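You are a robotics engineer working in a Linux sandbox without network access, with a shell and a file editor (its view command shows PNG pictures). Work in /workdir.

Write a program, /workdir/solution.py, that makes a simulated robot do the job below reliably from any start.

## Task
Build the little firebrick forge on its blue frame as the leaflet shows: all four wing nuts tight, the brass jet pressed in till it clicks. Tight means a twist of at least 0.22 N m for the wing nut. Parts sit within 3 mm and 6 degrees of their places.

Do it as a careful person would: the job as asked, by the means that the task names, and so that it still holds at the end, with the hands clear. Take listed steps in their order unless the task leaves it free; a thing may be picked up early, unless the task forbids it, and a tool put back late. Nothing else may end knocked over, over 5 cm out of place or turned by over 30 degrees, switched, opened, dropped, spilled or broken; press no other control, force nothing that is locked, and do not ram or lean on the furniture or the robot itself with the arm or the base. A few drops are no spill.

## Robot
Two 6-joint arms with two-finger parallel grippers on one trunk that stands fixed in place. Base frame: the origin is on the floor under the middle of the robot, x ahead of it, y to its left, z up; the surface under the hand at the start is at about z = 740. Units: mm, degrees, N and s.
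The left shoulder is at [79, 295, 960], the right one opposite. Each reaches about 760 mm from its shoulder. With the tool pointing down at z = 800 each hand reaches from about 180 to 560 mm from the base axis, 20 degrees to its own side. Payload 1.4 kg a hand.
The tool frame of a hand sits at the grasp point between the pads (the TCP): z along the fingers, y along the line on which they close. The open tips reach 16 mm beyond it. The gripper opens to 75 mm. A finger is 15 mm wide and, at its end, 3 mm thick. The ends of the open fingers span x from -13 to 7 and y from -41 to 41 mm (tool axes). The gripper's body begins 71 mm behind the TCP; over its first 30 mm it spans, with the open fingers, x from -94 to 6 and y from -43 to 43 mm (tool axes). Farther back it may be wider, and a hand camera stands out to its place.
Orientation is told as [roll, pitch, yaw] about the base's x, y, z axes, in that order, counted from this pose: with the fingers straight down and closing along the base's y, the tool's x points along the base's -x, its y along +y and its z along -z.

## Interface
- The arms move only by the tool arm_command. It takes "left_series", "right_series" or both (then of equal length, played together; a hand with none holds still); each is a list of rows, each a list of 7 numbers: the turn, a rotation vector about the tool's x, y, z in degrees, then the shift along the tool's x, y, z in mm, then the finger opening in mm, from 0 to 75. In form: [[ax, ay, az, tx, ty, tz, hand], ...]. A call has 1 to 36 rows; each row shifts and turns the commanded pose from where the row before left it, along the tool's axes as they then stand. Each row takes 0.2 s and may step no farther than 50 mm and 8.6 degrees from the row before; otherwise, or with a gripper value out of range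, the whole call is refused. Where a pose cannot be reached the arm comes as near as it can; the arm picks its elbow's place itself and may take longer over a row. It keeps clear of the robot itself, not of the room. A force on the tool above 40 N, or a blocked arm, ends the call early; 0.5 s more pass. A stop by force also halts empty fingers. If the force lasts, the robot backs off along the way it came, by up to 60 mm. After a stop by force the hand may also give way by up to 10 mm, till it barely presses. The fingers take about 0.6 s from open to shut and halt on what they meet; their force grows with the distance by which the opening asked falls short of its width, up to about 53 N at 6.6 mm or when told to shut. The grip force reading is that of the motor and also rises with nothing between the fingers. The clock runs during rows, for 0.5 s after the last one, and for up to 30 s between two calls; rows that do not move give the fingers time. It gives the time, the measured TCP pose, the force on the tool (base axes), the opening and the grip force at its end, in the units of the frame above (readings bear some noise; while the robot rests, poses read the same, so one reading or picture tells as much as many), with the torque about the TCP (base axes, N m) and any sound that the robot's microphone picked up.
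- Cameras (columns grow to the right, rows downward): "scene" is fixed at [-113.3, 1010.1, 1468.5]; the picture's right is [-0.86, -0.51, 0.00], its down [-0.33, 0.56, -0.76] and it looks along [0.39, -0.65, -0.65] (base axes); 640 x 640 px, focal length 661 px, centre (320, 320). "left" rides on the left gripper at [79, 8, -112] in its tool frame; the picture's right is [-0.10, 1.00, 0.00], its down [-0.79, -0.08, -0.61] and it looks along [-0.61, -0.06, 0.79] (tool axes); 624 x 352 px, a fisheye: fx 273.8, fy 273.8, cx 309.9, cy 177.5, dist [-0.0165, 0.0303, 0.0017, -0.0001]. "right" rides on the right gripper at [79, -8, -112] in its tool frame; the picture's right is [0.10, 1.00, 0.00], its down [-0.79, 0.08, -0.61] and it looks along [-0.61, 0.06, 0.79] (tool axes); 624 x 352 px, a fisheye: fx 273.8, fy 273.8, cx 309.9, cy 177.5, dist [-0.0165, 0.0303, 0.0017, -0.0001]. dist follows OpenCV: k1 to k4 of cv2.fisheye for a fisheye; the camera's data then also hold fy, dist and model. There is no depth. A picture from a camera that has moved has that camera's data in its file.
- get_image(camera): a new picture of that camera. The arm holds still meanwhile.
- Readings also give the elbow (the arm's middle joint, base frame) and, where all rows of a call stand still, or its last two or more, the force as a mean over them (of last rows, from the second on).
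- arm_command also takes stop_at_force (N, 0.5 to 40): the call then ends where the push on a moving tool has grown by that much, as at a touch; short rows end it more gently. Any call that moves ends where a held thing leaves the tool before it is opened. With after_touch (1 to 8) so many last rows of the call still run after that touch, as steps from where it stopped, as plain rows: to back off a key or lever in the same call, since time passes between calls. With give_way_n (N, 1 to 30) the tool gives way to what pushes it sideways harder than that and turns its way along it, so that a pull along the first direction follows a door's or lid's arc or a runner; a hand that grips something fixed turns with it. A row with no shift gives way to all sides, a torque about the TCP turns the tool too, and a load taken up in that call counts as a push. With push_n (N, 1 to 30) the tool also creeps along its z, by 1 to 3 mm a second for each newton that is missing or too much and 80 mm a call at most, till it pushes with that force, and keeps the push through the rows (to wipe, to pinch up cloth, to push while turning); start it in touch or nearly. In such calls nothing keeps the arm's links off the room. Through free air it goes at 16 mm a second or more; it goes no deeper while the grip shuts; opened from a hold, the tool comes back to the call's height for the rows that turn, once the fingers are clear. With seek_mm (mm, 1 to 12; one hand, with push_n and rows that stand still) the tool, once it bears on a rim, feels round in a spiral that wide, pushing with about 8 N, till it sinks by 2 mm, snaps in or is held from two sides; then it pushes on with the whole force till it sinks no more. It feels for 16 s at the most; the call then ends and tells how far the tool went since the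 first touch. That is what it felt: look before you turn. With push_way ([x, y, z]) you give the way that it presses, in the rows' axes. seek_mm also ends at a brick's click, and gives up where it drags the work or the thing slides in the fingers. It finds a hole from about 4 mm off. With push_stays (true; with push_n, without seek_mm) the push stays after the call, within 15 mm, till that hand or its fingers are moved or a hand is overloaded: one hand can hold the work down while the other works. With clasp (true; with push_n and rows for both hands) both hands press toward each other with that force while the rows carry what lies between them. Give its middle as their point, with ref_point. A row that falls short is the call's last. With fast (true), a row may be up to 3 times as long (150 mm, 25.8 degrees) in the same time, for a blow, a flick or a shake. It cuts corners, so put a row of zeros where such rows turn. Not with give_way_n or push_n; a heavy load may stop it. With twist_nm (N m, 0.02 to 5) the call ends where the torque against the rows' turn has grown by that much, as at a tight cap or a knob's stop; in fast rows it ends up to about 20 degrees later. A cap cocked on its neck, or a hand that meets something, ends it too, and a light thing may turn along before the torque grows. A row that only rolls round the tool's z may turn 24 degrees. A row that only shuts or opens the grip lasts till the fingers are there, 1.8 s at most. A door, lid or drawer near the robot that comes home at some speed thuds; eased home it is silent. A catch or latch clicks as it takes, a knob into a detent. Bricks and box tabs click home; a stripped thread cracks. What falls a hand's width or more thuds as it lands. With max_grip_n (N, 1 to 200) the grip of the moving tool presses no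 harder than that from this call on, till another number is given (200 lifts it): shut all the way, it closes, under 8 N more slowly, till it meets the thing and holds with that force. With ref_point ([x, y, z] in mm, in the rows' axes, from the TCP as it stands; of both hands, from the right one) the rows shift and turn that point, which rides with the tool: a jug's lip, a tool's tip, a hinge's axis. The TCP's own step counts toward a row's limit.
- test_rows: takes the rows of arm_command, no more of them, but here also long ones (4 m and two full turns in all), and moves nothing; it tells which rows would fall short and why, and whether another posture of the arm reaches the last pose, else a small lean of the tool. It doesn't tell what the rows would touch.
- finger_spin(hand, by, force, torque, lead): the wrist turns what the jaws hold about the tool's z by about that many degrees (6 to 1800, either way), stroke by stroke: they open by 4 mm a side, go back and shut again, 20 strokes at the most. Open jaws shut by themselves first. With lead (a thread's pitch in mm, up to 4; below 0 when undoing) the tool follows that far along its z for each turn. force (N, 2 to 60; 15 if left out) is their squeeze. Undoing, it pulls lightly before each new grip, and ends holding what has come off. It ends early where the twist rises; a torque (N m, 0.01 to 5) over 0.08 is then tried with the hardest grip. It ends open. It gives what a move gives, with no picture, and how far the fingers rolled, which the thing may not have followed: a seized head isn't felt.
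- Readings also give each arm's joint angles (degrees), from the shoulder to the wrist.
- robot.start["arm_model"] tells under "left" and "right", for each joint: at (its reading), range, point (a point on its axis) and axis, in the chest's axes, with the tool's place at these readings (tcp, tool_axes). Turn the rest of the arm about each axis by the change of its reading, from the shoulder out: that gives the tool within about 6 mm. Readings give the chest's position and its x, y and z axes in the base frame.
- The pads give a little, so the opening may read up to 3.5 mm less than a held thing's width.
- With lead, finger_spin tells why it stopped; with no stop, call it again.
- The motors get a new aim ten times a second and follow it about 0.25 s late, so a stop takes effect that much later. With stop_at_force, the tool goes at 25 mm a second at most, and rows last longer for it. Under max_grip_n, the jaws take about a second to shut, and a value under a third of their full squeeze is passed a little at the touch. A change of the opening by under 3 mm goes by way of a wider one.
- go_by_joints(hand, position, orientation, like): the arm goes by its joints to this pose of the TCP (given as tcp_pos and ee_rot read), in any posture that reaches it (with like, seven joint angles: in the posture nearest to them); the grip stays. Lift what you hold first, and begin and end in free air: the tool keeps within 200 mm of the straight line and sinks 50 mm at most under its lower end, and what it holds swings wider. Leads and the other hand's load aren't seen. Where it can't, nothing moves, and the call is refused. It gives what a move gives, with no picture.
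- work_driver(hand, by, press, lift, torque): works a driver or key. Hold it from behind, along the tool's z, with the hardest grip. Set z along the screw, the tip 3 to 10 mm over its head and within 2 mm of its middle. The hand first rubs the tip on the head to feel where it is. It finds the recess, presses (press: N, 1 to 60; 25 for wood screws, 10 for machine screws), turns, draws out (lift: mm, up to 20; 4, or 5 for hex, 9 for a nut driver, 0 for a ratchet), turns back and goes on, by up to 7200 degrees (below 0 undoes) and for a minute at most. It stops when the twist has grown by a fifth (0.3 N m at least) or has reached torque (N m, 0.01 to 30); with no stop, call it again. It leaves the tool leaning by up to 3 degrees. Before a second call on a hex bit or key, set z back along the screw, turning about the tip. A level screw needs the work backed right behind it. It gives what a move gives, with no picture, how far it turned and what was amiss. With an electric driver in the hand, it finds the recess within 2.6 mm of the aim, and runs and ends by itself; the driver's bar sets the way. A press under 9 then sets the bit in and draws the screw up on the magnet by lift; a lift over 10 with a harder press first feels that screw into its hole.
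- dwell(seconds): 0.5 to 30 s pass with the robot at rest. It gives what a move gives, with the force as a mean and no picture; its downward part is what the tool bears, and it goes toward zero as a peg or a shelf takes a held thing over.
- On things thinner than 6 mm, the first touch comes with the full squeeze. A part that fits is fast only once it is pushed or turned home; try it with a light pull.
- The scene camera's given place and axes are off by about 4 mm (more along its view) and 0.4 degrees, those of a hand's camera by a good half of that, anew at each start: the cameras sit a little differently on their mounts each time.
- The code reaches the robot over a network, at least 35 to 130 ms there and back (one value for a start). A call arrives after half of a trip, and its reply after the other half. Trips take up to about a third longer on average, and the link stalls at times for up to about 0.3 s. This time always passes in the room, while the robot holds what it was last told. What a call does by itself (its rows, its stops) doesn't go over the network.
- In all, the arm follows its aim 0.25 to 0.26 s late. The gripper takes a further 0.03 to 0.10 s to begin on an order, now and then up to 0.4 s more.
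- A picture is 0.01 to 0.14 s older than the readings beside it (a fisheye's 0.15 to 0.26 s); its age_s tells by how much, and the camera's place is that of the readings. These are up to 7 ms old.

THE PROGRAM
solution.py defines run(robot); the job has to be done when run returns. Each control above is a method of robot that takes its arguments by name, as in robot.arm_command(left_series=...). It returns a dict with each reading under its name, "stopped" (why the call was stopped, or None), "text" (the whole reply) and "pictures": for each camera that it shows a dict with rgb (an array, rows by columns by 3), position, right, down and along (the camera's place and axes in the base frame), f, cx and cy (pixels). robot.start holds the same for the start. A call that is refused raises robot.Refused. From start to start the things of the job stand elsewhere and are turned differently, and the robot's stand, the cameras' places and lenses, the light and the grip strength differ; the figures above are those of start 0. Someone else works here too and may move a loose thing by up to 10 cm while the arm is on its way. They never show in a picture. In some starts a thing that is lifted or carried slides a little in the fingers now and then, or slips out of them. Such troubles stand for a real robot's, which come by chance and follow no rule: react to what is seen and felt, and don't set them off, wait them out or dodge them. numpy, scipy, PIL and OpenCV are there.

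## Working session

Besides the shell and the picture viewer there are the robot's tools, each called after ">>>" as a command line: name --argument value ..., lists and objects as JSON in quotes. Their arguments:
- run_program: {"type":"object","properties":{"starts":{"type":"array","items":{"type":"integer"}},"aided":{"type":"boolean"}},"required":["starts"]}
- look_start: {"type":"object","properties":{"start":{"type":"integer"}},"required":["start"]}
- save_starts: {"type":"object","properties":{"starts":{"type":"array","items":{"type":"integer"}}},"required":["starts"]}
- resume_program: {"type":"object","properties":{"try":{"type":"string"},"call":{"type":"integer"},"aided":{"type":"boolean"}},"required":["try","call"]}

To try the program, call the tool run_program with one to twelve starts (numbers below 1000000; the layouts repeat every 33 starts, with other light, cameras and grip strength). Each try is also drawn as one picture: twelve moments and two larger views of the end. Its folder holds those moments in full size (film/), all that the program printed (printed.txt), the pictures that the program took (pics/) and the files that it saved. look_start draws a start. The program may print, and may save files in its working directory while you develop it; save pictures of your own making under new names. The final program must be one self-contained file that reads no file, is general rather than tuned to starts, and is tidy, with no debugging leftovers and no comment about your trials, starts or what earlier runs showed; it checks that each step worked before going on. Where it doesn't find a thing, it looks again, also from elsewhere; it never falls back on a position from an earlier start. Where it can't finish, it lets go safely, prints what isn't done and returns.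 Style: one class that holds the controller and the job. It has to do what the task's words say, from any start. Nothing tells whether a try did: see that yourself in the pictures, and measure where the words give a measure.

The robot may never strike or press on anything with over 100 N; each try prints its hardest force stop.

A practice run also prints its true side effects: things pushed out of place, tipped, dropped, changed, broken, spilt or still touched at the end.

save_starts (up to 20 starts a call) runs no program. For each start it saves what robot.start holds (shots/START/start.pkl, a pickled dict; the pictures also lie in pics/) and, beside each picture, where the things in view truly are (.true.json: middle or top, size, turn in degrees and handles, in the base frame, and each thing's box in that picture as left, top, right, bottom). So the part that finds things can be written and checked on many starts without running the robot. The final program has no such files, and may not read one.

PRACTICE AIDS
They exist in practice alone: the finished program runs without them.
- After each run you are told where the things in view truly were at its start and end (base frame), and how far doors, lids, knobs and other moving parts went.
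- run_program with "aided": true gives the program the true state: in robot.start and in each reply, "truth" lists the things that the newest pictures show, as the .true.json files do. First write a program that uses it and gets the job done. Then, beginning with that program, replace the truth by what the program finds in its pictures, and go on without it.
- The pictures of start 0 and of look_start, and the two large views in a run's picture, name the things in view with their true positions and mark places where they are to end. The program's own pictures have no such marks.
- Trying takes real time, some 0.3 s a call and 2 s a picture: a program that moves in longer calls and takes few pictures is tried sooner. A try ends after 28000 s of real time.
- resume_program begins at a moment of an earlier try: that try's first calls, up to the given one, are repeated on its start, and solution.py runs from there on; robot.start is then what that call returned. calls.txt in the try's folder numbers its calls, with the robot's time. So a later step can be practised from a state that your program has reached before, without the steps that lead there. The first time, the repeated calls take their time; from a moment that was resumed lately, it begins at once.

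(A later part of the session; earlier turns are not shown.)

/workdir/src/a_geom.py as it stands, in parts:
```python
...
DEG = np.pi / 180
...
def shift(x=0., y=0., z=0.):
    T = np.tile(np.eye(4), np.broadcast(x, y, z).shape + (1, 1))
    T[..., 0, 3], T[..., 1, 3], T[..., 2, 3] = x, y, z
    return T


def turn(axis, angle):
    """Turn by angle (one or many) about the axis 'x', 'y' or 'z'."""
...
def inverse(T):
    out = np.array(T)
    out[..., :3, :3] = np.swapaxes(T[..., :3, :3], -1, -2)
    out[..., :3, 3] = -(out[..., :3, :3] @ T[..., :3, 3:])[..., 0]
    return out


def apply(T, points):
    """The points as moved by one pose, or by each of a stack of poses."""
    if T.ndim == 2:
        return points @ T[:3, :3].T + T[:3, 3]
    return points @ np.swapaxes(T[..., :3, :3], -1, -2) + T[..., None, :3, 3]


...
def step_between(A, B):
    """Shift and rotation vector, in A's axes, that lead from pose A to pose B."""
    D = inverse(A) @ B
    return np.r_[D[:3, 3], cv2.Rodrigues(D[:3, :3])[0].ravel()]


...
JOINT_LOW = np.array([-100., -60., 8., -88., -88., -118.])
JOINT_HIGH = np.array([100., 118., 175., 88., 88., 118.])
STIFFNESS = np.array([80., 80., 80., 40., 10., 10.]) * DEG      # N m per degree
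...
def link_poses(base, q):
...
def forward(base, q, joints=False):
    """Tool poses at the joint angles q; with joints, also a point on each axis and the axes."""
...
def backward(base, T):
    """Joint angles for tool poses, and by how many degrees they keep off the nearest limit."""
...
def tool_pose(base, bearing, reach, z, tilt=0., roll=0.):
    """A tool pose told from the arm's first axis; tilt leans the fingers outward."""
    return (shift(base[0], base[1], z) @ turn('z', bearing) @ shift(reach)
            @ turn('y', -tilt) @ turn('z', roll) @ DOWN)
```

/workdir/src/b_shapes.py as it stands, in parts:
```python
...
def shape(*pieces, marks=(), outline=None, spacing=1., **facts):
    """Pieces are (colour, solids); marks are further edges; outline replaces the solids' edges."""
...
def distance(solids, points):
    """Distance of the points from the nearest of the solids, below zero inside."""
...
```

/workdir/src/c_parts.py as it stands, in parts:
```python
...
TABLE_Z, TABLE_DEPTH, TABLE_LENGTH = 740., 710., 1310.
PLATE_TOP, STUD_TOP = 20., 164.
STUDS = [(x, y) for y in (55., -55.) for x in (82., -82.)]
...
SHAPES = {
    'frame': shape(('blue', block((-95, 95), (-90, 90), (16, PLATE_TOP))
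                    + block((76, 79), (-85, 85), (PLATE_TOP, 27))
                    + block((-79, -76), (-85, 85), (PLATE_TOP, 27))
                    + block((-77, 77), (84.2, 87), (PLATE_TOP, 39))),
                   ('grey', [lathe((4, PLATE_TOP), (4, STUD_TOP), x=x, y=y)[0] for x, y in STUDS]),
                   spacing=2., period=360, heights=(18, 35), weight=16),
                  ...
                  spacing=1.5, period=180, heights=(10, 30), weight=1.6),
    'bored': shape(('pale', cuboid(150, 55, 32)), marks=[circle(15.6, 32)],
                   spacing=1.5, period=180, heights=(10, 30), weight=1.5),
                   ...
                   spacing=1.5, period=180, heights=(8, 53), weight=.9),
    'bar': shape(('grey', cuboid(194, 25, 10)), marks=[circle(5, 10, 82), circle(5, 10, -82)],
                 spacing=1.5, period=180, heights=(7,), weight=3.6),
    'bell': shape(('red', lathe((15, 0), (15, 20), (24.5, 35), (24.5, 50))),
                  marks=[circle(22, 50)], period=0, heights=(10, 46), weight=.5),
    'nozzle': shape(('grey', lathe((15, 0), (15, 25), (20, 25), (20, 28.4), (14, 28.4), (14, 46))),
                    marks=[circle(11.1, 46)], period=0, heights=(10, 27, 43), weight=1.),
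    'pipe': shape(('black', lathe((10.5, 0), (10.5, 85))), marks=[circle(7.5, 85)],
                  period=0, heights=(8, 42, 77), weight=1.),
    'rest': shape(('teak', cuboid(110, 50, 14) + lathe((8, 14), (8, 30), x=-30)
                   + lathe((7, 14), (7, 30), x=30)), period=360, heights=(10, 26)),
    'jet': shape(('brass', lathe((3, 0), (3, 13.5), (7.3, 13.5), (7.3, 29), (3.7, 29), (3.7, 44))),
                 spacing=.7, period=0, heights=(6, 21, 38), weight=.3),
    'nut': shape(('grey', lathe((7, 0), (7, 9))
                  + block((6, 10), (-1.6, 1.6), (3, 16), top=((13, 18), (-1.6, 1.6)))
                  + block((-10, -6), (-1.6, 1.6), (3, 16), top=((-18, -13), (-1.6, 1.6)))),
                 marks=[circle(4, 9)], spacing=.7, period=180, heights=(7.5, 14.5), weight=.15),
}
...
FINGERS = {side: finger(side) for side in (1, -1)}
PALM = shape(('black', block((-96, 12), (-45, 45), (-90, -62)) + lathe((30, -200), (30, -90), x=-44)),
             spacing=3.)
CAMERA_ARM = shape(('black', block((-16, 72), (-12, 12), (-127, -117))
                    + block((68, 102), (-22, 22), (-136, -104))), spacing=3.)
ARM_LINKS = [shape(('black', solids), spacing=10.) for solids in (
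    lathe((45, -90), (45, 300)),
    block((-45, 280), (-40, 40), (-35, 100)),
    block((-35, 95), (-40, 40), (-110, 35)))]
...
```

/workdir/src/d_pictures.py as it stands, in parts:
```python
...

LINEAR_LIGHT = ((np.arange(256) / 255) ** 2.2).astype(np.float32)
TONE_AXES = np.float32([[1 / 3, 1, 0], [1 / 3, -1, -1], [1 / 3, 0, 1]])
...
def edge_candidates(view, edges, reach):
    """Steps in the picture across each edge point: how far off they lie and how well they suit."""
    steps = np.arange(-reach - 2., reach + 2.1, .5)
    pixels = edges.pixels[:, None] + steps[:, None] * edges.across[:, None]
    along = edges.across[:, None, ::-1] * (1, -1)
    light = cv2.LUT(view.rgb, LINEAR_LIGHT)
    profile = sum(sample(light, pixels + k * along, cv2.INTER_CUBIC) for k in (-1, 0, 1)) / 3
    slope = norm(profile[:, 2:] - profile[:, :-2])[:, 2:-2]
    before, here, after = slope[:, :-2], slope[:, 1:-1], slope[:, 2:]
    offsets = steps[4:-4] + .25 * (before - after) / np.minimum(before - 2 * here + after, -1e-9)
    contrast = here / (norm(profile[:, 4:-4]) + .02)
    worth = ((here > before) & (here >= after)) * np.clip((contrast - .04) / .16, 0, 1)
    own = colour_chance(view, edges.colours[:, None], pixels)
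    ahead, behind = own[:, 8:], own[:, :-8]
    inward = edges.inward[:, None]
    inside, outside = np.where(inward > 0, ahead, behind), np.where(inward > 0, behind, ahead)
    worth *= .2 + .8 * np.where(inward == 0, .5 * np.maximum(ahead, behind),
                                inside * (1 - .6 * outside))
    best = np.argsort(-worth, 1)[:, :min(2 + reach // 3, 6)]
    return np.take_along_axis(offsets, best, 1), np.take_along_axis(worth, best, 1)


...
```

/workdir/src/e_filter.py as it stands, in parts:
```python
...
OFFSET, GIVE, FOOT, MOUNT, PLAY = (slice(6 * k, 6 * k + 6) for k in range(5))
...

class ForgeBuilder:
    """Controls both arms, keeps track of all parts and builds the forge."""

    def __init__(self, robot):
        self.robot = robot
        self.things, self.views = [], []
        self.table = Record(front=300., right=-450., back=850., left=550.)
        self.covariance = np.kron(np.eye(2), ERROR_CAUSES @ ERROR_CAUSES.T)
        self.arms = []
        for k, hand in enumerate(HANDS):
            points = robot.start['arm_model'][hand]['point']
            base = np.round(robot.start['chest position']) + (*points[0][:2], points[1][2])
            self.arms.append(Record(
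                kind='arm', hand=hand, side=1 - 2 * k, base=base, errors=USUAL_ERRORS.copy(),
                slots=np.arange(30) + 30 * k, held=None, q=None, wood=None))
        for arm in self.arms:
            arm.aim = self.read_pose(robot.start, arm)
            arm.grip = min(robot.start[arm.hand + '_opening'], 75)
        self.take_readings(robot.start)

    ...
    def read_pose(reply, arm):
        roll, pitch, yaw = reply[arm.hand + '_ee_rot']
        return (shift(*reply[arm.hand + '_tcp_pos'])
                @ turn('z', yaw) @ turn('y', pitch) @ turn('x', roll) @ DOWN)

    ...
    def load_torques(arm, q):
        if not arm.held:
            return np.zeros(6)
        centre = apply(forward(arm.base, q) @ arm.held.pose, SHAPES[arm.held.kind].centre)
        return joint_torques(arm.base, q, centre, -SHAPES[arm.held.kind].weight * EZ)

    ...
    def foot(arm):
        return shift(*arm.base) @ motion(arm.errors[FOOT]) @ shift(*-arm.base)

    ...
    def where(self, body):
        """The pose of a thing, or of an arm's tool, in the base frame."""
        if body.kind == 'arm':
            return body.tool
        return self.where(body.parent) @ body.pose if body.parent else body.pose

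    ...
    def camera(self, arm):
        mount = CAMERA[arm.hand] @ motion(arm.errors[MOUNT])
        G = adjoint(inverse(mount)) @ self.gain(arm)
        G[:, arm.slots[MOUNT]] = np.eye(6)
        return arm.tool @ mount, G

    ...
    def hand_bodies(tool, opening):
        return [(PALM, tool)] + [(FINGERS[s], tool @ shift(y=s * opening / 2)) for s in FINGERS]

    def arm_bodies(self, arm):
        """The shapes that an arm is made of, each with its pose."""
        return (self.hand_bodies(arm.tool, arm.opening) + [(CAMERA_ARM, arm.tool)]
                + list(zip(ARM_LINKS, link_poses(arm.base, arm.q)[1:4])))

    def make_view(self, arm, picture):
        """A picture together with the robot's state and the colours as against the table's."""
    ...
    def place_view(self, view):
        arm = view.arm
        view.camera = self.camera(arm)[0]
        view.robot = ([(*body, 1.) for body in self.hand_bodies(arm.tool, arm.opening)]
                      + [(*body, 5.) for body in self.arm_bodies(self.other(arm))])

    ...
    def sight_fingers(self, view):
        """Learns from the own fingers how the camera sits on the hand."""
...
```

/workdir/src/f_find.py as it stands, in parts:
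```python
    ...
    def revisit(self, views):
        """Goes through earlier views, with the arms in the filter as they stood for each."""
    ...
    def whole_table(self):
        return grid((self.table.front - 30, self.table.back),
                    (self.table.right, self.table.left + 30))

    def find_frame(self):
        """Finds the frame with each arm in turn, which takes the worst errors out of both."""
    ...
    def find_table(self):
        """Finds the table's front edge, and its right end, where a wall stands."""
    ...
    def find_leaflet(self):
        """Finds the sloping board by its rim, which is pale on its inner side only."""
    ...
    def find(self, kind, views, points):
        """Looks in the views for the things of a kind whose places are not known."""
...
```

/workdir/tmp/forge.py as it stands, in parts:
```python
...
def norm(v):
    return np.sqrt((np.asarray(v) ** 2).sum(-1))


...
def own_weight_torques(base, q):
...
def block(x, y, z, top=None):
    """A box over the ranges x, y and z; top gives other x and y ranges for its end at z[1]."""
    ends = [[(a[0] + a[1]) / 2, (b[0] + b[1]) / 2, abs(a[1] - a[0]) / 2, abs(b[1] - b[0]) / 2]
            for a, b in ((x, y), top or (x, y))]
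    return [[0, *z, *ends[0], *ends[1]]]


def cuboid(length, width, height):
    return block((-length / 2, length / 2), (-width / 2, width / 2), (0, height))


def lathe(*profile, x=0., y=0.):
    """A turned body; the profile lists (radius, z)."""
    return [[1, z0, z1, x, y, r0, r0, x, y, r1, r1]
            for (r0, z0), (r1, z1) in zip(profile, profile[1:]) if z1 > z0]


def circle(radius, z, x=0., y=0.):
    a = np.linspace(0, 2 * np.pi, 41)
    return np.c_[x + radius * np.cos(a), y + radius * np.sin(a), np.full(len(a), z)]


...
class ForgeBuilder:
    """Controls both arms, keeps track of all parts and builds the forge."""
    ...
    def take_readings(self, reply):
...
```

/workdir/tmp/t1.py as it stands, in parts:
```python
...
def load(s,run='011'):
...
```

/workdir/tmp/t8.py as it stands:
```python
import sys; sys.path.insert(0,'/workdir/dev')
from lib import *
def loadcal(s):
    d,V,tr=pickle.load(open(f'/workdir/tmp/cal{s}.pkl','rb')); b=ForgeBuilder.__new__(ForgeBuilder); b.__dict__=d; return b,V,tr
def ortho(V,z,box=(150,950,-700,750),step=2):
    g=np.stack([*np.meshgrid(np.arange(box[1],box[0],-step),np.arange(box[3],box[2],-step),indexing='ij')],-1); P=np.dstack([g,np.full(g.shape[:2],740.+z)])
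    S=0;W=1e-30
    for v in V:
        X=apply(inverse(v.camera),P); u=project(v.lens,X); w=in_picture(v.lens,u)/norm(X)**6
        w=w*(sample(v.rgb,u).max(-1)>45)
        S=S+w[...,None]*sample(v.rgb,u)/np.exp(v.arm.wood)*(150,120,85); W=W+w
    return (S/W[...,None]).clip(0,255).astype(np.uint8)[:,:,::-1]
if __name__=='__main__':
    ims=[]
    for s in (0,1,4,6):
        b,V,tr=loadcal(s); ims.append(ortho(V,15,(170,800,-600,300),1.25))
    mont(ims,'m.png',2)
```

```bash
cd /workdir/tmp; for g in 1.0 1.5; do (echo "from t8 import *
LINEAR_LIGHT[:]=(np.arange(256)/255)**$g
import forge,inspect
exec(inspect.getsource(forge.edge_candidates).replace('contrast = here /','contrast = 2.2/$g*here /'),forge.__dict__)
import pfit as P; P.edge_candidates=forge.edge_candidates"; cat t16.py) > t16_$g.py; python t16_$g.py > o$g.txt & done; wait; sed 's/([0-9.]*)//g' o1.0.txt o1.5.txt
```

```text
n 40 rms 0.37 met 0.84 px=95.33 py=90.19 z0=15.07 z1=19.20 r0=78.37 r1=78.57 ry=85.56 rz=25.79 lx=77.41 l0=84.95 l1=85.46 lz=38.00 sx=82.09 sy=55.26 sr=3.55 st=164.25
n 39 rms 0.22 met 0.85 l=151.22 w=55.37 h=30.98
n 37 rms 0.30 met 0.84 l=165.59 w=38.09 h=56.43
n 37 rms 0.30 met 0.83 l=70.02 w=37.96 h=54.90
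n 29 rms 0.22 met 0.86 l=151.46 w=55.90 h=30.96 r=15.02
n 30 rms 0.28 met 0.86 l=195.11 w=24.67 h=9.34 r=4.73 x=82.09
n 13 rms 0.38 met 0.80 r0=14.59 z0=20.95 r1=24.86 z1=36.17 z2=50.26 ri=21.72
n 12 rms 0.54 met 0.65 r0=14.48 z0=25.90 r1=20.25 z1=29.66 r2=14.06 z2=47.17 ri=11.03
n 13 rms 0.43 met 0.74 r=10.34 h=84.56 ri=7.13
n 14 rms 0.43 met 0.83 r0=2.55 z0=12.47 r1=7.73 z1=28.11 r2=3.33 z2=42.42
n 23 rms 0.33 met 0.80 r=7.04 h=9.13 ri=3.98
n 20 rms 0.30 met 0.79 l=109.83 w=49.65 h=11.30 r=8.94 z=27.75 x=29.95
n 40 rms 0.38 met 0.84 px=95.25 py=90.15 z0=15.30 z1=19.29 r0=78.20 r1=78.59 ry=85.70 rz=26.19 lx=77.51 l0=84.67 l1=85.18 lz=38.62 sx=82.06 sy=55.29 sr=3.61 st=164.14
n 39 rms 0.21 met 0.85 l=150.80 w=54.99 h=31.29
n 37 rms 0.29 met 0.83 l=165.40 w=37.81 h=56.58
n 36 rms 0.30 met 0.82 l=69.83 w=37.74 h=55.07
n 29 rms 0.22 met 0.85 l=151.18 w=55.57 h=31.07 r=15.28
n 30 rms 0.28 met 0.86 l=194.96 w=24.59 h=9.66 r=4.95 x=82.08
n 13 rms 0.36 met 0.79 r0=14.76 z0=20.91 r1=24.91 z1=36.07 z2=50.29 ri=21.86
n 12 rms 0.54 met 0.65 r0=14.54 z0=25.95 r1=20.24 z1=29.71 r2=14.03 z2=47.26 ri=11.30
n 13 rms 0.38 met 0.75 r=10.47 h=84.76 ri=7.69
n 14 rms 0.47 met 0.81 r0=2.65 z0=12.33 r1=7.76 z1=28.21 r2=3.30 z2=42.43
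n 23 rms 0.33 met 0.79 r=6.93 h=9.34 ri=4.15
n 20 rms 0.29 met 0.79 l=109.65 w=49.50 h=11.65 r=8.92 z=28.15 x=29.98
```

```bash
cd /workdir; python - <<'E'
p='src/d_pictures.py'; s=open(p).read()
s=s.replace("LINEAR_LIGHT = ((np.arange(256) / 255) ** 2.2)","LIGHT = ((np.arange(256) / 255) ** 1.5)").replace("LINEAR_LIGHT","LIGHT").replace("contrast = here / (norm(profile[:, 4:-4]) + .02)","contrast = 1.5 * here / (norm(profile[:, 4:-4]) + .03)")
open(p,'w').write(s)
p='src/c_parts.py'; s=open(p).read()
for a,b in [("block((-95, 95), (-90, 90), (16, PLATE_TOP))","block((-95.2, 95.2), (-90.1, 90.1), (15.6, PLATE_TOP))"),
("(76, 79), (-85, 85), (PLATE_TOP, 27)","(76, 78.7), (-85.6, 85.6), (PLATE_TOP, 26.5)"),("(-79, -76), (-85, 85), (PLATE_TOP, 27)","(-78.7, -76), (-85.6, 85.6), (PLATE_TOP, 26.5)"),
("(-77, 77), (84.2, 87), (PLATE_TOP, 39)","(-77.5, 77.5), (84.2, 86.6), (PLATE_TOP, 38.8)"),
("[lathe((4, PLATE_TOP), (4, STUD_TOP), x=x, y=y)[0] for x, y in STUDS]","[lathe((3.7, PLATE_TOP), (3.7, STUD_TOP), x=x, y=y)[0]\n                             for x, y in STUDS]"),
("lathe((15, 0), (15, 20), (24.5, 35), (24.5, 50))","lathe((14.8, 0), (14.8, 21), (24.9, 36), (24.9, 50.2))"),("circle(22, 50)","circle(21.9, 50.2)"),
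("lathe((15, 0), (15, 25), (20, 25), (20, 28.4), (14, 28.4), (14, 46))","lathe((14.6, 0), (14.6, 25.7), (20.1, 25.7), (20.1, 29.3),\n                                   (14, 29.3), (14, 46.7))"),("circle(11.1, 46)","circle(11.2, 46.7)"),
("circle(7.5, 85)","circle(7.7, 85)"),("circle(15.6, 32)","circle(15.3, 32)"),
("lathe((3, 0), (3, 13.5), (7.3, 13.5), (7.3, 29), (3.7, 29), (3.7, 44))","lathe((2.7, 0), (2.7, 12.3), (7.7, 12.3), (7.7, 28.2),\n                                 (3.3, 28.2), (3.3, 42.4))"),
("cuboid(110, 50, 14) + lathe((8, 14), (8, 30), x=-30)\n                   + lathe((7, 14), (7, 30), x=30)), period=360, heights=(10, 26))","cuboid(110, 49.6, 12) + lathe((9, 12), (9, 28), x=-30)\n                   + lathe((9, 12), (9, 28), x=30)), period=180, heights=(10,))"),
("lathe((7, 0), (7, 9))","lathe((7, 0), (7, 9.2))"),("circle(4, 9)","circle(4.1, 9.2)"),
("cuboid(194, 25, 10)","cuboid(194.6, 24.7, 10)")]:
    assert a in s,a
    s=s.replace(a,b)
open(p,'w').write(s)
E
cd tmp; cat > t17.py <<'E'
from t8 import *
R=[]
for s in (1,4,6,11,24):
    L=pickle.load(open(f'/workdir/runs/011_start{s}/survey.pkl','rb'))
    b=ForgeBuilder(Record(start=L[0]['r']))
    for d in L[1:]:
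        q0=[a.q for a in b.arms]
        for a in b.arms: a.aim=d['cmd'][a.hand]
        b.take_readings(d['r'])
        for k,a in enumerate(b.arms): R.append((s*2+k,a.q-q0[k],a.lag,own_weight_torques(a.base,a.q)))
for k in sorted({r[0] for r in R}):
    dq,lag,tq=[np.array([r[i] for r in R if r[0]==k]) for i in (1,2,3)]; o=[]
    for j in range(6):
        m=abs(dq[:,j])>2; A=np.c_[np.sign(dq[m,j]),np.ones(m.sum())]; x=np.linalg.lstsq(A,lag[m,j],rcond=None)[0]; o.append('f%.2f b%5.2f r%.2f'%(*x,(lag[m,j]-A@x).std()))
    print(k,' | '.join(o))
for r in R:
    if r[0]==8: print(r[1].round(0),r[2],r[3])
E
python t17.py
```

```text
2 f0.08 b 0.13 r0.12 | f0.68 b 0.16 r0.42 | f0.65 b-0.22 r0.61 | f0.01 b 0.20 r0.24 | f0.00 b 0.00 rnan | f0.41 b 0.05 r0.15
3 f0.07 b 0.08 r0.10 | f0.46 b-0.04 r0.39 | f0.27 b-0.10 r0.53 | f0.14 b-0.05 r0.16 | f0.00 b 0.00 rnan | f0.30 b 0.04 r0.17
8 f-0.01 b 0.18 r0.14 | f0.46 b 0.22 r0.38 | f0.23 b-0.28 r0.54 | f-0.01 b 0.10 r0.22 | f0.00 b 0.00 rnan | f0.30 b 0.06 r0.13
9 f0.54 b-0.27 r0.13 | f0.41 b-0.03 r0.39 | f0.08 b 0.04 r0.58 | f-0.07 b 0.03 r0.29 | f0.00 b 0.00 rnan | f0.50 b-0.11 r0.16
12 f0.22 b-0.04 r0.06 | f0.47 b-0.13 r0.20 | f0.30 b 0.05 r0.22 | f0.55 b-0.10 r0.20 | f0.00 b 0.00 rnan | f0.37 b 0.09 r0.11
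13 f0.32 b-0.03 r0.09 | f0.50 b-0.01 r0.33 | f0.17 b-0.08 r0.43 | f-0.04 b 0.05 r0.16 | f0.00 b 0.00 rnan | f0.24 b 0.01 r0.07
22 f0.19 b 0.03 r0.11 | f0.69 b-0.19 r0.23 | f0.40 b 0.05 r0.37 | f0.09 b 0.03 r0.24 | f0.00 b 0.00 rnan | f0.26 b 0.11 r0.09
23 f0.15 b 0.06 r0.07 | f0.64 b 0.05 r0.36 | f0.57 b-0.11 r0.43 | f0.22 b 0.08 r0.23 | f0.00 b 0.00 rnan | f0.31 b-0.02 r0.13
48 f0.17 b 0.00 r0.08 | f0.36 b-0.17 r0.12 | f0.15 b 0.44 r0.41 | f0.07 b-0.30 r0.56 | f0.00 b 0.00 rnan | f0.35 b-0.03 r0.10
49 f0.35 b-0.15 r0.15 | f0.60 b-0.01 r0.16 | f0.37 b 0.23 r0.59 | f0.07 b-0.24 r0.41 | f0.00 b 0.00 rnan | f0.14 b 0.10 r0.15
[ 83.  -2.   2.   4.   0. -28.] [-0.02  0.37 -0.81  0.45 -0.11 -0.09] [ 0.    6.01  4.89  0.06 -0.   -0.  ]
[-55. -10.  10.  -1.  -0.  -0.] [ 0.07 -0.45  0.43 -0.1   0.28  0.01] [ 0.    4.65  4.91  0.09  0.   -0.  ]
[-55.  10. -10.   1.  -0.   0.] [ 0.32  0.69 -1.    0.32  0.29 -0.21] [ 0.    5.96  4.89  0.06  0.   -0.  ]
[ 13.  31. -46.   6.   0. -18.] [ 0.08  0.3   0.07 -0.12  0.06 -0.14] [ 0.   10.01  4.99  0.33 -0.    0.  ]
[31. -0.  2. -6. -1. 63.] [ 0.   -0.62 -0.08  0.11 -0.05  0.35] [ 0.   10.14  5.15  0.44  0.01  0.  ]
[  8. -24.  36.  -2.   1.  37.] [ 0.22 -0.66  0.24  0.34  0.    0.42] [0.   6.94 5.   0.17 0.   0.  ]
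[   5.   -0.    0.    0.    0. -164.] [ 0.38 -0.2  -0.26  0.17 -0.02 -0.5 ] [ 0.    6.87  4.99  0.17 -0.   -0.  ]
[  3.  23. -35.   1.   1.  36.] [ 0.24  1.04 -1.21  0.4   0.19  0.42] [ 0.    9.97  5.16  0.46 -0.01  0.  ]
[36.  2. -4.  7. -1. 64.] [ 0.28  0.43  0.08 -0.04 -0.19  0.25] [ 0.   10.    4.99  0.33 -0.    0.  ]
numpy/_core/_methods.py:222: RuntimeWarning: Degrees of freedom <= 0 for slice
  ret = _var(a, axis=axis, dtype=dtype, out=out, ddof=ddof,
numpy/_core/_methods.py:180: RuntimeWarning: invalid value encountered in divide
  arrmean = um.true_divide(arrmean, div, out=arrmean,
numpy/_core/_methods.py:214: RuntimeWarning: invalid value encountered in scalar divide
  ret = ret.dtype.type(ret / rcount)
```

```bash
cd /workdir; cat >> src/b_shapes.py <<'E'


def gaps(form, poses, other, pose, far):
    """Distance between a shape at each of the poses and another shape, told up to far."""
    between = inverse(pose) @ poses
    out = np.full(len(poses), far)
    near = np.flatnonzero(distance(other.solids, apply(between, form.centre[None]))[:, 0]
                          < form.radius + far)
    if len(near):
        out[near] = np.minimum(
            distance(other.solids, apply(between[near], form.hull)).min(1),
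            distance(form.solids, apply(inverse(between[near]), other.hull)).min(1))
    return np.minimum(out, far)
E
cat >> src/c_parts.py <<'E'
TRUNK = shape(('black', block((-90, 152), (-460, 460), (825, 892)) + lathe((50, 892), (70, 1500), x=-20)
               + lathe((55, 892), (55, 1020), x=60, y=300) + lathe((55, 892), (55, 1020), x=60, y=-300)),
              spacing=30.)
SLAB = shape(('wood', block((-2e3, 2e3), (-2e3, 2e3), (-2e3, 0))), spacing=1e3)
E
cat >> src/a_geom.py <<'E'


def eased(path, pace, least=2):
    """Joint angles for each row on a way through the path, with a soft start and end."""
    poses = forward((0, 0, 0), path)
    steps = np.array([step_between(A, B) for A, B in zip(poses, poses[1:])])
    costs = np.r_[0, np.cumsum(np.maximum(norm(steps[:, :3]) / pace,
                                          norm(steps[:, 3:]) / DEG / min(pace / 2, 8.2)) + 1e-9)]
    for rows in itertools.count(least):
        speeds = np.minimum(np.minimum(np.arange(rows), np.arange(rows)[::-1]) * .35 + .2, 1)
        if speeds.sum() > costs[-1]:
            marks = np.cumsum(speeds) / speeds.sum() * costs[-1]
            return np.array([np.interp(marks, costs, angles) for angles in np.transpose(path)]).T
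E
cat > src/g_move.py <<'E'

    # ------------------------------------------------------------ planning ways

    def posture(self, arm, tools):
        """The joint readings at which the tool truly has these poses, and their spare range."""
        q, spare = backward(arm.base, inverse(self.foot(arm)) @ tools)
        moved = q - arm.errors[OFFSET]
        straight = np.where(spare < np.minimum(q - JOINT_LOW, JOINT_HIGH - q).min(-1), spare, 90)
        return moved, np.minimum(np.minimum(moved - JOINT_LOW, JOINT_HIGH - moved).min(-1), straight)

    def tool_at(self, arm, q):
        return self.foot(arm) @ forward(arm.base, q + arm.errors[OFFSET])

    def obstacles(self, arm, but=(), partner=True):
        table = self.table
        room = [(TRUNK, np.eye(4)), (SLAB, shift(z=TABLE_Z)),
                (SLAB, shift(y=table.right + 8) @ turn('x', -90)),
                (SLAB, shift(table.back) @ turn('y', -90))]
        return (room + partner * self.arm_bodies(self.other(arm))
                + [(SHAPES[t.kind], self.where(t)) for t in self.things
                   if t is not arm.held and t not in but])

    def clearance(self, arm, tools, opening, obstacles, load=None, far=15.):
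        """For each tool pose, how far the arm and its load (shape, pose in hand) keep off."""
        links = link_poses(arm.base, backward(arm.base, tools)[0])[1:4]
        palm, *fingers = self.hand_bodies(tools, opening)
        bodies = ([(*finger, 0) for finger in fingers] + [(*palm, 3), (CAMERA_ARM, tools, 2)]
                  + [(*link, 5) for link in zip(ARM_LINKS[1:], links[1:])])
        if load:
            bodies.append((load[0], tools @ load[1], 0))
        least = np.full(len(tools), far)
        for form, poses, extra in bodies:
            middles = apply(poses, form.centre[None])[:, 0]
            for other, pose in obstacles:
                near = (least > -8) & (norm(middles - apply(pose, other.centre))
                                       < form.radius + other.radius + far)
                if near.any():
                    least[near] = np.minimum(
                        least[near], gaps(form, poses[near], other, pose, far + extra) - extra)
        return least

    def route(self, arm, goal):
        """Postures that lead to the goal pose with nothing in the way, or None."""
        obstacles, load = self.obstacles(arm), arm.held and (SHAPES[arm.held.kind], arm.held.pose)

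        def room(q):
            return self.clearance(arm, self.tool_at(arm, q), arm.opening, obstacles, load, 20.)

        ends = np.array([arm.tool, goal])
        nodes = self.posture(arm, ends)[0]
        tight = room(nodes)
        raised = [shift(z=up) @ T for T in ends for up in (40, 100, 170)]
        drawn_in = [tool_pose(arm.base, q[0], reach, z, tilt, q[5]) for q in nodes
                    for reach, z, tilt in ((420, 930, 10), (270, 990, 0), (430, 1040, 25),
                                           (330, 1110, 30))]
        q, spare = self.posture(arm, np.array(raised + drawn_in))
        nodes = np.vstack([nodes, q[(spare > 0) & (room(q) > min(tight.min(), 10))]])
        costs = np.abs((nodes[:, None] - nodes) * (1.3, 1.5, 1.2, .5, 1, 1)).max(2) + 12
        checked = set()
        while True:
            way = cheapest_way(costs)
            if way is None:
                return None
            for i, j in set(zip(way, way[1:])) - checked:
                q = np.linspace(nodes[i], nodes[j], int(costs[i, j] / 4))
                off = np.abs(q[:, None] - nodes[:2]).max(2)
                if (room(q) < np.minimum((tight - 2 + off / 2).min(1), 16)).any():
                    costs[i, j] = costs[j, i] = np.inf
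                    break
                checked.add((i, j))
            else:
                return nodes[way]

    # ------------------------------------------------------------ moving

    def order(self, arm, q):
        """The joint angles to command for a posture, allowing for the weight that bends the arm."""
        load = self.load_torques(arm, q)
        return (q + arm.trim - load / STIFFNESS
                - arm.errors[GIVE] * (own_weight_torques(arm.base, q) + load))

    def play(self, orders, **options):
        """Sends rows of joint angles for one arm or both. Tells whether they ran to their end."""
        count = max(len(rows) for rows in orders.values())
        for part in np.array_split(np.arange(count), -(-count // 36)):
            series = {}
            for arm, rows in orders.items():
                poses = [arm.aim, *forward(arm.base, np.take(rows, part, 0, mode='clip'))]
                steps = [step_between(A, B) for A, B in zip(poses, poses[1:])]
                series[arm.hand + '_series'] = [
                    np.r_[step[3:] / DEG, step[:3], arm.grip].round(5).tolist() for step in steps]
                arm.aim = poses[-1]
            reply = self.robot.arm_command(**series, **options)
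            if reply['stopped'] or 'push_n' in options:
                self.trace('stop', reply['stopped'])
                for arm in orders:
                    arm.aim = self.read_pose(reply, arm)
            self.take_readings(reply)
            if reply['stopped']:
                return False
        return True

    def rows(self, arm, path, pace, least=2, start=None):
        """Rows that lead from the present command, or from start, through these postures."""
        orders = np.array([self.order(arm, q) for q in path])
        if start is None:
            start = backward(arm.base, arm.aim)[0]
        return eased(orders + np.linspace(start - orders[0], 0, len(path)), pace, least)

    def rows_along(self, arm, way, pace):
        rows = [None]
        for a, b in zip(way, way[1:]):
            rows += list(self.rows(arm, np.linspace(a, b, 16), pace, start=rows[-1]))
        return rows[1:]

    def travel(self, goals):
        """Takes one arm or both through free air to their goal poses."""
        ways = {arm: self.route(arm, goal) for arm, goal in goals.items()}
        if any(way is None for way in ways.values()):
            raise Setback('no free way')
        if not self.play({arm: self.rows_along(arm, way, 45) for arm, way in ways.items()}):
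            raise Setback('the arm was stopped on its way')

    def look(self, arm):
        """Takes a picture with a hand's camera."""
        picture = self.robot.get_image(camera=arm.hand)['pictures'][arm.hand]
        self.views = self.views[-23:] + [self.make_view(arm, picture)]
        return self.views[-1]

    def survey(self):
        """Looks over the table with both hands and finds everything on it."""
        left, right = self.arms
        for pair in SURVEY:
            self.travel({arm: tool_pose(arm.base, bearing, reach, 990, tilt, roll)
                         for arm, (bearing, reach, tilt, roll) in zip(self.arms, pair)})
            for arm in self.arms:
                self.sight_fingers(self.look(arm))
        if not self.find_frame():
            raise Setback('the frame is not to be seen')
        self.find_table()
        self.find_leaflet()
        for kind in SHAPES:
            self.find(kind, self.views, self.whole_table())
            if kind == 'bar':
                for view in self.revisit(self.views):
                    self.sight_all(view)
E
cat >> src/a_geom.py <<'E'


def cheapest_way(costs):
    """The nodes on the cheapest way from node 0 to node 1, or None."""
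    left = np.where(np.arange(len(costs)) == 1, 0, np.inf)
    for _ in range(5):
        left = np.minimum(left, (costs + left).min(1))
    way = [0]
    while way[-1] != 1 and left[0] < np.inf:
        way.append(int((costs[way[-1]] + left).argmin()))
    return way if len(way) > 1 else None
E
python - <<'E'
p='/workdir/src/e_filter.py'; s=open(p).read()
s=s.replace('''

class ForgeBuilder:''','''
# Where the left and the right hand look from: bearing, reach, tilt and roll.
SURVEY = [((-50, 250, 0, 0), (0, 215, 0, 0)), ((-38, 410, 11, -20), (-4, 330, 4, -70)),
          ((-12, 440, 15, 50), (-4, 440, 15, -50)), ((25, 410, 11, 20), (8, 440, 15, 45)),
          ((50, 260, 0, 0), (40, 410, 11, 20)), ((8, 330, 4, 80), (50, 250, 0, 0)),
          ((0, 215, 0, 0), (14, 330, 4, -85)), ((0, 350, 5, -70), (0, 260, 0, 0))]


class Setback(Exception):
    """A step did not work out."""


class ForgeBuilder:''')
s=s.replace("held=None, q=None, wood=None))","held=None, q=None, wood=None, trim=np.zeros(6)))")
open(p,'w').write(s)
E
cat > dev/harness.py <<'E'


# ================= development harness
import pickle, time, traceback, sys
np.set_printoptions(precision=1, suppress=True, linewidth=200)
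class Wrap:
    def __init__(s, robot, n=0):
        s.r, s.n, s.start, s.Refused, s.t = robot, n, robot.start, robot.Refused, 0
        s.log = open('log.txt', 'w'); s.truth = {}
    def __getattr__(s, name):
        def call(**kw):
            s.n += 1
            r = getattr(s.r, name)(**kw)
            s.t = r.get('time', s.t)
            if r.get('truth'): s.truth = r['truth']
            extra = {k: v for k, v in r.items() if not k.startswith(('left', 'right', 'chest', 'time', 'text', 'truth', 'pictures', 'taken')) and v}
            if extra: print(f'[{s.n} {s.t:.0f}]', name, extra, file=s.log, flush=True)
            return r
        return call
class Pk(pickle.Pickler):
    def persistent_id(s, o):
        if o is Record: return 'R'
        for k, f in enumerate(FORMS):
            if o is f: return k
class Un(pickle.Unpickler):
    def persistent_load(s, k): return Record if k == 'R' else FORMS[k]
FORMS = [PALM, CAMERA_ARM, *FINGERS.values(), *ARM_LINKS]
KIND = {'forge frame':'frame','flat firebrick':'flat','bored firebrick':'bored','long firebrick':'long','short firebrick':'short','clamp bar':'bar','burner nozzle':'nozzle','burner pipe':'pipe','air bell':'bell','wing nut':'nut','burner rest':'rest'}
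class Dev(ForgeBuilder):
    def trace(s, *w):
        print(f'[{s.robot.n} {s.robot.t:.0f}]', *['%.2f' % x if isinstance(x, float) else x for x in w], file=s.robot.log, flush=True)
    def checkpoint(s, name):
        s.trace('CHECKPOINT', name)
        d = {k: v for k, v in s.__dict__.items() if k != 'robot'}
        if name != 'survey': d['views'] = []
        Pk(open(f'ck_{s.robot.n}.pkl', 'wb')).dump(d)
    def look(s, arm):
        v = ForgeBuilder.look(s, arm); v.n = s.robot.n
        return v
    def sight_all(s, view, *a, **k):
        r = ForgeBuilder.sight_all(s, view, *a, **k)
        s.place_view(view)
        with open('seen.pkl', 'ab') as f:
            pickle.dump((view.n, view.arm.hand, view.camera, view.arm.tool, view.arm.opening, [(t.kind, s.where(t)) for t in s.things], view.arm.q, view.arm.lag, view.arm.errors), f)
        return r
def begin(robot, resume=None):
    if resume:
        import glob
        n = resume[1]; b = Dev.__new__(Dev); b.__dict__ = Un(open(f'/workdir/runs/{resume[0]}/ck_{n}.pkl', 'rb')).load(); b.robot = Wrap(robot, n)
        return b
    return Dev(Wrap(robot))
E
cat > dev/mk.py <<'E'
# usage: mk.py script.py  -> solution.py = src + harness + script
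import sys,glob
s=''.join(open(f).read() for f in sorted(glob.glob('/workdir/src/*.py')))+open('/workdir/dev/harness.py').read()+open(sys.argv[1]).read()
compile(s,'solution.py','exec'); open('/workdir/solution.py','w').write(s)
E
cat > dev/x_fric.py <<'E'
def run(robot):
    b=begin(robot); b.survey(); b.checkpoint('survey')
    print(len(b.things),b.robot.t)
    b.travel({a:tool_pose(a.base,-15*a.side,400,985,12,0) for a in b.arms})
    q0={a:backward(a.base,a.aim)[0] for a in b.arms}; L=[]
    def go(tag,offs,look=False):
        b.play({a:q0[a]+np.array(offs).reshape(len(offs),-1)*(1,1,-1,1,1,1) for a in b.arms})
        if look:
            for a in b.arms: b.sight_all(b.look(a))
        L.append((tag,[(a.q-q0[a],a.lag.copy(),a.errors[PLAY].copy(),b.camera(a)[0],a.q) for a in b.arms],look))
    x=0
    for k,d in enumerate([.12]*12+[-.12]*24+[.12]*12):
        x+=d; go('stair',[x],k%2==0)
    for k in range(8):
        y=1.5*(-1)**k; go('slow',np.linspace(x,y,7)[1:],True); x=y
    rng=np.random.default_rng(1); A=np.array([.4,.7,.6,.6,.5,.5])
    for name,pat in (('s5',[1,-.8,.6,-.4,.2,0]),('s5b',[1.6,-1.3,1,-.7,.4,0]),('s9',[1.8,-1.6,1.4,-1.2,1,-.8,.6,-.4,.2,0]),('s2x',[1.4,1.4,-1.1,-1.1,.8,.8,-.5,-.5,.2,0])):
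        for k in range(8):
            y=rng.uniform(-.3,.3,6); go(name,y+np.outer(pat,A),k%2==0)
    pickle.dump(L,open('fric.pkl','wb'))
E
python dev/mk.py dev/x_fric.py
cat > dev/fake.py <<'E'
# offline smoke test with an ideal arm and recorded pictures
import sys,pickle,numpy as np
g={}; exec(compile(open('/workdir/solution.py').read(),'/workdir/solution.py','exec'),g)
class Fake:
    Refused=KeyError
    def __init__(s):
        s.start=pickle.load(open('/workdir/shots/0/start.pkl','rb')); s.t=0
        s.T={h:g['ForgeBuilder'].read_pose(s.start,g['Record'](hand=h)) for h in('left','right')}
    def arm_command(s,**kw):
        r=dict(s.start,stopped=None)
        for h,sd in(('left',1),('right',-1)):
            for row in kw.get(h+'_series',[]):
                assert np.linalg.norm(row[:3])<8.6 and np.linalg.norm(row[3:6])<50,row
                s.T[h]=s.T[h]@g['motion'](np.r_[row[3:6],np.radians(row[:3])])
            T=s.T[h]; q=g['backward'](np.array([60,300*sd,960]),T)[0]; q[4]+=90*sd; r[h+'_joint angles']=np.insert(q*(-sd,1,1,1,sd,sd),2,0)
            R=(T@g['DOWN'])[:3,:3]; r[h+'_tcp_pos']=T[:3,3]; r[h+'_ee_rot']=np.degrees([np.arctan2(R[2,1],R[2,2]),-np.arcsin(R[2,0]),np.arctan2(R[1,0],R[0,0])])
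        n=max(len(v) for k,v in kw.items() if 'series' in k); print('rows',n,[s.T[h][:3,3].round() for h in s.T]); return r
    def get_image(s,camera): return dict(pictures=s.start['pictures'])
b=g['begin'](Fake()); b.find_frame=lambda:sys.exit(); b.survey()
E
cd tmp; time python ../dev/fake.py
```

```text
Traceback (most recent call last):
  File "/workdir/tmp/../dev/fake.py", line 19, in <module>
    b=g['begin'](Fake()); b.find_frame=lambda:sys.exit(); b.survey()
                                                          ~~~~~~~~^^
  File "/workdir/solution.py", line 1248, in survey
    self.travel({arm: tool_pose(arm.base, bearing, reach, 990, tilt, roll)
    ~~~~~~~~~~~^^^^^^^^^^^^^^^^^^^^^^^^^^^^^^^^^^^^^^^^^^^^^^^^^^^^^^^^^^^
  File "/workdir/solution.py", line 1234, in travel
    raise Setback('no free way')
Setback: no free way

real	0m0.822s
user	0m0.853s
sys	0m0.146s
```

```bash
cd /workdir; python - <<'E'
p='/workdir/src/g_move.py'; s=open(p).read()
s=s.replace("def route(self, arm, goal):","def route(self, arm, goal, partner=True):").replace("obstacles, load = self.obstacles(arm), arm.held and (SHAPES[arm.held.kind], arm.held.pose)","obstacles = self.obstacles(arm, partner=partner)\n        load = arm.held and (SHAPES[arm.held.kind], arm.held.pose)")
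s=s.replace("self.route(arm, goal) for arm, goal in goals.items()}","self.route(arm, goal, len(goals) == 1) for arm, goal in goals.items()}")
open(p,'w').write(s)
p='/workdir/src/e_filter.py'; s=open(p).read()
a=s.index("SURVEY = ["); b=s.index("\n\nclass Setback")
s=s[:a]+'''SURVEY = [((0, 215, 0, 0), (0, 215, 0, 0)), ((-50, 250, 0, 0), (-4, 330, 4, -70)),
          ((-38, 410, 11, -20), (-4, 440, 15, -50)), ((-12, 440, 15, 50), (8, 440, 15, 45)),
          ((25, 410, 11, 20), (40, 410, 11, 20)), ((50, 260, 0, 0), (50, 250, 0, 0)),
          ((8, 330, 4, 80), (14, 330, 4, -85))]
'''+s[b:]
open(p,'w').write(s)
E
python dev/mk.py dev/x_fric.py; cd tmp; time python ../dev/fake.py
```

```text
rows 9 [array([276., 300., 987.]), array([ 276., -300.,  987.])]
rows 12 [array([222., 108., 989.]), array([ 390., -323.,  987.])]
rows 9 [array([384.,  47., 990.]), array([ 501., -331.,  988.])]
rows 16 [array([492., 208., 988.]), array([ 497., -238.,  988.])]
rows 9 [array([433., 474., 988.]), array([375., -36., 989.])]
rows 8 [array([228., 500., 988.]), array([ 222., -108.,  988.])]
rows 18 [array([388., 346., 987.]), array([ 381., -220.,  987.])]
real	0m1.128s
user	0m1.111s
sys	0m0.153s
```

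>>> run_program --starts '[4,13]' --aided true

```text
start 4: the program ran to its end; ended at 192 s after 206 calls; force stops 0; side effects: none; picture: runs/014_start4/film.png
truly, at the start (base frame, mm): forge frame middle [494.0, -2.0, 822.0], turned -1.0 degrees; flat firebrick middle [327.0, 167.0, 756.0], turned 3.0 degrees; flat firebrick middle [507.0, 149.0, 756.0], turned 0.0 degrees; flat firebrick middle [363.0, 288.0, 756.0], turned 23.0 degrees; flat firebrick middle [581.0, 283.0, 756.0], turned -6.0 degrees; flat firebrick middle [399.0, 487.0, 756.0], turned -16.0 degrees; bored firebrick middle [554.0, 451.0, 756.0], turned -67.0 degrees; long firebrick middle [514.0, -163.0, 768.0], turned -103.0 degrees; clamp bar middle [273.0, 20.0, 745.0], turned -85.0 degrees; long firebrick middle [449.0, -304.0, 768.0], turned 180.0 degrees; clamp bar middle [333.0, 14.0, 745.0], turned 93.0 degrees; short firebrick middle [610.0, -454.0, 768.0], turned 101.0 degrees; burner nozzle middle [667.0, -98.0, 763.0], turned -112.0 degrees; burner pipe middle [375.0, -182.0, 796.0], turned -73.0 degrees; air bell middle [664.0, -217.0, 765.0], turned 135.0 degrees; wing nut middle [608.0, -302.0, 749.0], turned -160.0 degrees
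truly, at the end (base frame, mm): forge frame middle [494.0, -2.0, 822.0], turned -1.0 degrees; flat firebrick middle [327.0, 167.0, 756.0], turned 3.0 degrees; flat firebrick middle [507.0, 149.0, 756.0], turned 0.0 degrees; flat firebrick middle [363.0, 288.0, 756.0], turned 23.0 degrees; flat firebrick middle [581.0, 283.0, 756.0], turned -6.0 degrees; flat firebrick middle [399.0, 487.0, 756.0], turned -16.0 degrees; bored firebrick middle [554.0, 451.0, 756.0], turned -67.0 degrees; long firebrick middle [514.0, -163.0, 768.0], turned -103.0 degrees; clamp bar middle [273.0, 20.0, 745.0], turned -85.0 degrees; long firebrick middle [449.0, -304.0, 768.0], turned 180.0 degrees; clamp bar middle [333.0, 14.0, 745.0], turned 93.0 degrees; short firebrick middle [610.0, -454.0, 768.0], turned 101.0 degrees; burner nozzle middle [667.0, -98.0, 763.0], turned -112.0 degrees; burner pipe middle [375.0, -182.0, 796.0], turned -73.0 degrees; air bell middle [664.0, -217.0, 765.0], turned 135.0 degrees; wing nut middle [608.0, -302.0, 749.0], turned -160.0 degrees
22 21.8

start 13: the program ran to its end; ended at 189 s after 206 calls; force stops 0; side effects: none; picture: runs/014_start13/film.png
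truly, at the start (base frame, mm): forge frame middle [526.0, 31.0, 822.0], turned -78.0 degrees; flat firebrick middle [353.0, 198.0, 756.0], turned -5.0 degrees; flat firebrick middle [542.0, 192.0, 756.0], turned -1.0 degrees; flat firebrick middle [374.0, 327.0, 756.0], turned 0.0 degrees; flat firebrick middle [544.0, 307.0, 756.0], turned 166.0 degrees; flat firebrick middle [343.0, 462.0, 756.0], turned 78.0 degrees; bored firebrick middle [525.0, 509.0, 756.0], turned -118.0 degrees; long firebrick middle [420.0, -225.0, 768.0], turned 85.0 degrees; clamp bar middle [279.0, 47.0, 745.0], turned -99.0 degrees; long firebrick middle [684.0, -283.0, 768.0], turned 154.0 degrees; clamp bar middle [373.0, 49.0, 745.0], turned -96.0 degrees; short firebrick middle [445.0, -455.0, 768.0], turned 24.0 degrees; burner nozzle middle [335.0, -106.0, 763.0], turned 72.0 degrees; burner pipe middle [434.0, -312.0, 796.0], turned -90.0 degrees; air bell middle [520.0, -292.0, 765.0], turned 85.0 degrees; wing nut middle [293.0, -177.0, 749.0], turned -104.0 degrees
truly, at the end (base frame, mm): forge frame middle [526.0, 31.0, 822.0], turned -78.0 degrees; flat firebrick middle [353.0, 198.0, 756.0], turned -5.0 degrees; flat firebrick middle [542.0, 192.0, 756.0], turned -1.0 degrees; flat firebrick middle [374.0, 327.0, 756.0], turned 0.0 degrees; flat firebrick middle [544.0, 307.0, 756.0], turned 166.0 degrees; flat firebrick middle [343.0, 462.0, 756.0], turned 78.0 degrees; bored firebrick middle [525.0, 509.0, 756.0], turned -118.0 degrees; long firebrick middle [420.0, -225.0, 768.0], turned 85.0 degrees; clamp bar middle [279.0, 47.0, 745.0], turned -99.0 degrees; long firebrick middle [684.0, -283.0, 768.0], turned 154.0 degrees; clamp bar middle [373.0, 49.0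, 745.0], turned -96.0 degrees; short firebrick middle [445.0, -455.0, 768.0], turned 24.0 degrees; burner nozzle middle [335.0, -106.0, 763.0], turned 72.0 degrees; burner pipe middle [434.0, -312.0, 796.0], turned -90.0 degrees; air bell middle [520.0, -292.0, 765.0], turned 85.0 degrees; wing nut middle [293.0, -177.0, 749.0], turned -104.0 degrees
22 21.7
```

```bash
cd /workdir/tmp; cat > t18.py <<'E'
from t8 import *
im=np.full((4*170,6*250,3),255,np.uint8); row=0
for s in (4,13):
    L=pickle.load(open(f'/workdir/runs/014_start{s}/fric.pkl','rb'))
    for k in (0,1):
        g=lambda tag,i:np.array([l[1][k][i] for l in L if l[0]==tag])
        q,lag=g('stair',0),g('stair',1); play=g('stair',2)
        for j in range(6):
            for y,c in ((q[:,j]+lag[:,j],(0,0,255)),(q[:,j],(255,0,0))):
                cv2.polylines(im,[np.c_[j*250+np.arange(48)*5,row*170+85-y*50].astype(np.int32)],False,c)
            cv2.polylines(im,[np.c_[j*250+np.arange(48)*5,row*170+85-play[:,j]*300][::2].astype(np.int32)],False,(0,150,0))
        row+=1
        l=g('slow',1); print(s,k,'slow f',(l[::2].mean(0)-l[1::2].mean(0))/2,'b',l.mean(0),'sd',l[2::2].std(0))
        for t in ('s5','s5b','s9','s2x'):
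            l=g(t,1); print('   ',t,l.mean(0),l.std(0))
cv2.imwrite('m.png',im)
E
python t18.py
```

```text
4 0 slow f [ 0.17  0.64 -0.22  0.2   0.26  0.29] b [ 0.01  0.07 -0.29  0.13  0.01 -0.02] sd [0.08 0.05 0.24 0.14 0.09 0.17]
    s5 [-0.12 -0.   -0.11 -0.03  0.13  0.02] [0.07 0.23 0.31 0.28 0.06 0.09]
    s5b [-0.1  -0.07 -0.18 -0.04  0.12 -0.01] [0.05 0.17 0.21 0.14 0.1  0.08]
    s9 [-0.06 -0.24  0.13 -0.14  0.1  -0.01] [0.08 0.16 0.33 0.25 0.06 0.1 ]
    s2x [ 0.04 -0.23 -0.   -0.05  0.1  -0.12] [0.06 0.2  0.31 0.2  0.08 0.14]
4 1 slow f [ 0.22  0.72 -0.28  0.27  0.28  0.32] b [-0.1  -0.09 -0.13  0.09 -0.03  0.06] sd [0.04 0.06 0.3  0.13 0.05 0.09]
    s5 [-0.01 -0.09 -0.16  0.14 -0.09  0.04] [0.08 0.24 0.36 0.15 0.08 0.04]
    s5b [-0.01 -0.05 -0.55  0.35 -0.09 -0.04] [0.09 0.12 0.14 0.05 0.06 0.1 ]
    s9 [ 0.03 -0.01 -0.65  0.5  -0.1  -0.11] [0.09 0.19 0.24 0.18 0.11 0.14]
    s2x [-0.02  0.01 -0.74  0.6  -0.06 -0.19] [0.08 0.19 0.55 0.35 0.09 0.08]
13 0 slow f [ 0.2   0.67 -0.3   0.2   0.4   0.26] b [-0.05 -0.13  0.04 -0.09  0.04  0.04] sd [0.09 0.14 0.4  0.25 0.09 0.05]
    s5 [ 0.08  0.04 -0.17 -0.13 -0.05 -0.09] [0.05 0.25 0.32 0.23 0.06 0.1 ]
    s5b [ 0.16 -0.09 -0.07 -0.16 -0.04 -0.13] [0.07 0.13 0.09 0.12 0.06 0.06]
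    s9 [ 0.23 -0.1  -0.07 -0.17 -0.04 -0.2 ] [0.06 0.12 0.1  0.1  0.05 0.12]
    s2x [ 0.29 -0.25  0.04 -0.09 -0.06 -0.27] [0.07 0.09 0.2  0.21 0.06 0.07]
13 1 slow f [ 0.26  0.66 -0.37  0.32  0.39  0.25] b [-0.14 -0.14 -0.14  0.09  0.08  0.12] sd [0.07 0.08 0.16 0.15 0.05 0.11]
    s5 [-0.11 -0.24 -0.27  0.13  0.09  0.07] [0.07 0.18 0.18 0.14 0.08 0.07]
    s5b [-0.1  -0.13 -0.44  0.32 -0.02  0.08] [0.06 0.14 0.16 0.14 0.07 0.1 ]
    s9 [-0.08  0.01 -0.54  0.4  -0.01  0.09] [0.06 0.11 0.24 0.18 0.1  0.09]
    s2x [-0.06  0.06 -0.82  0.56  0.05  0.06] [0.07 0.14 0.26 0.07 0.11 0.11]
```

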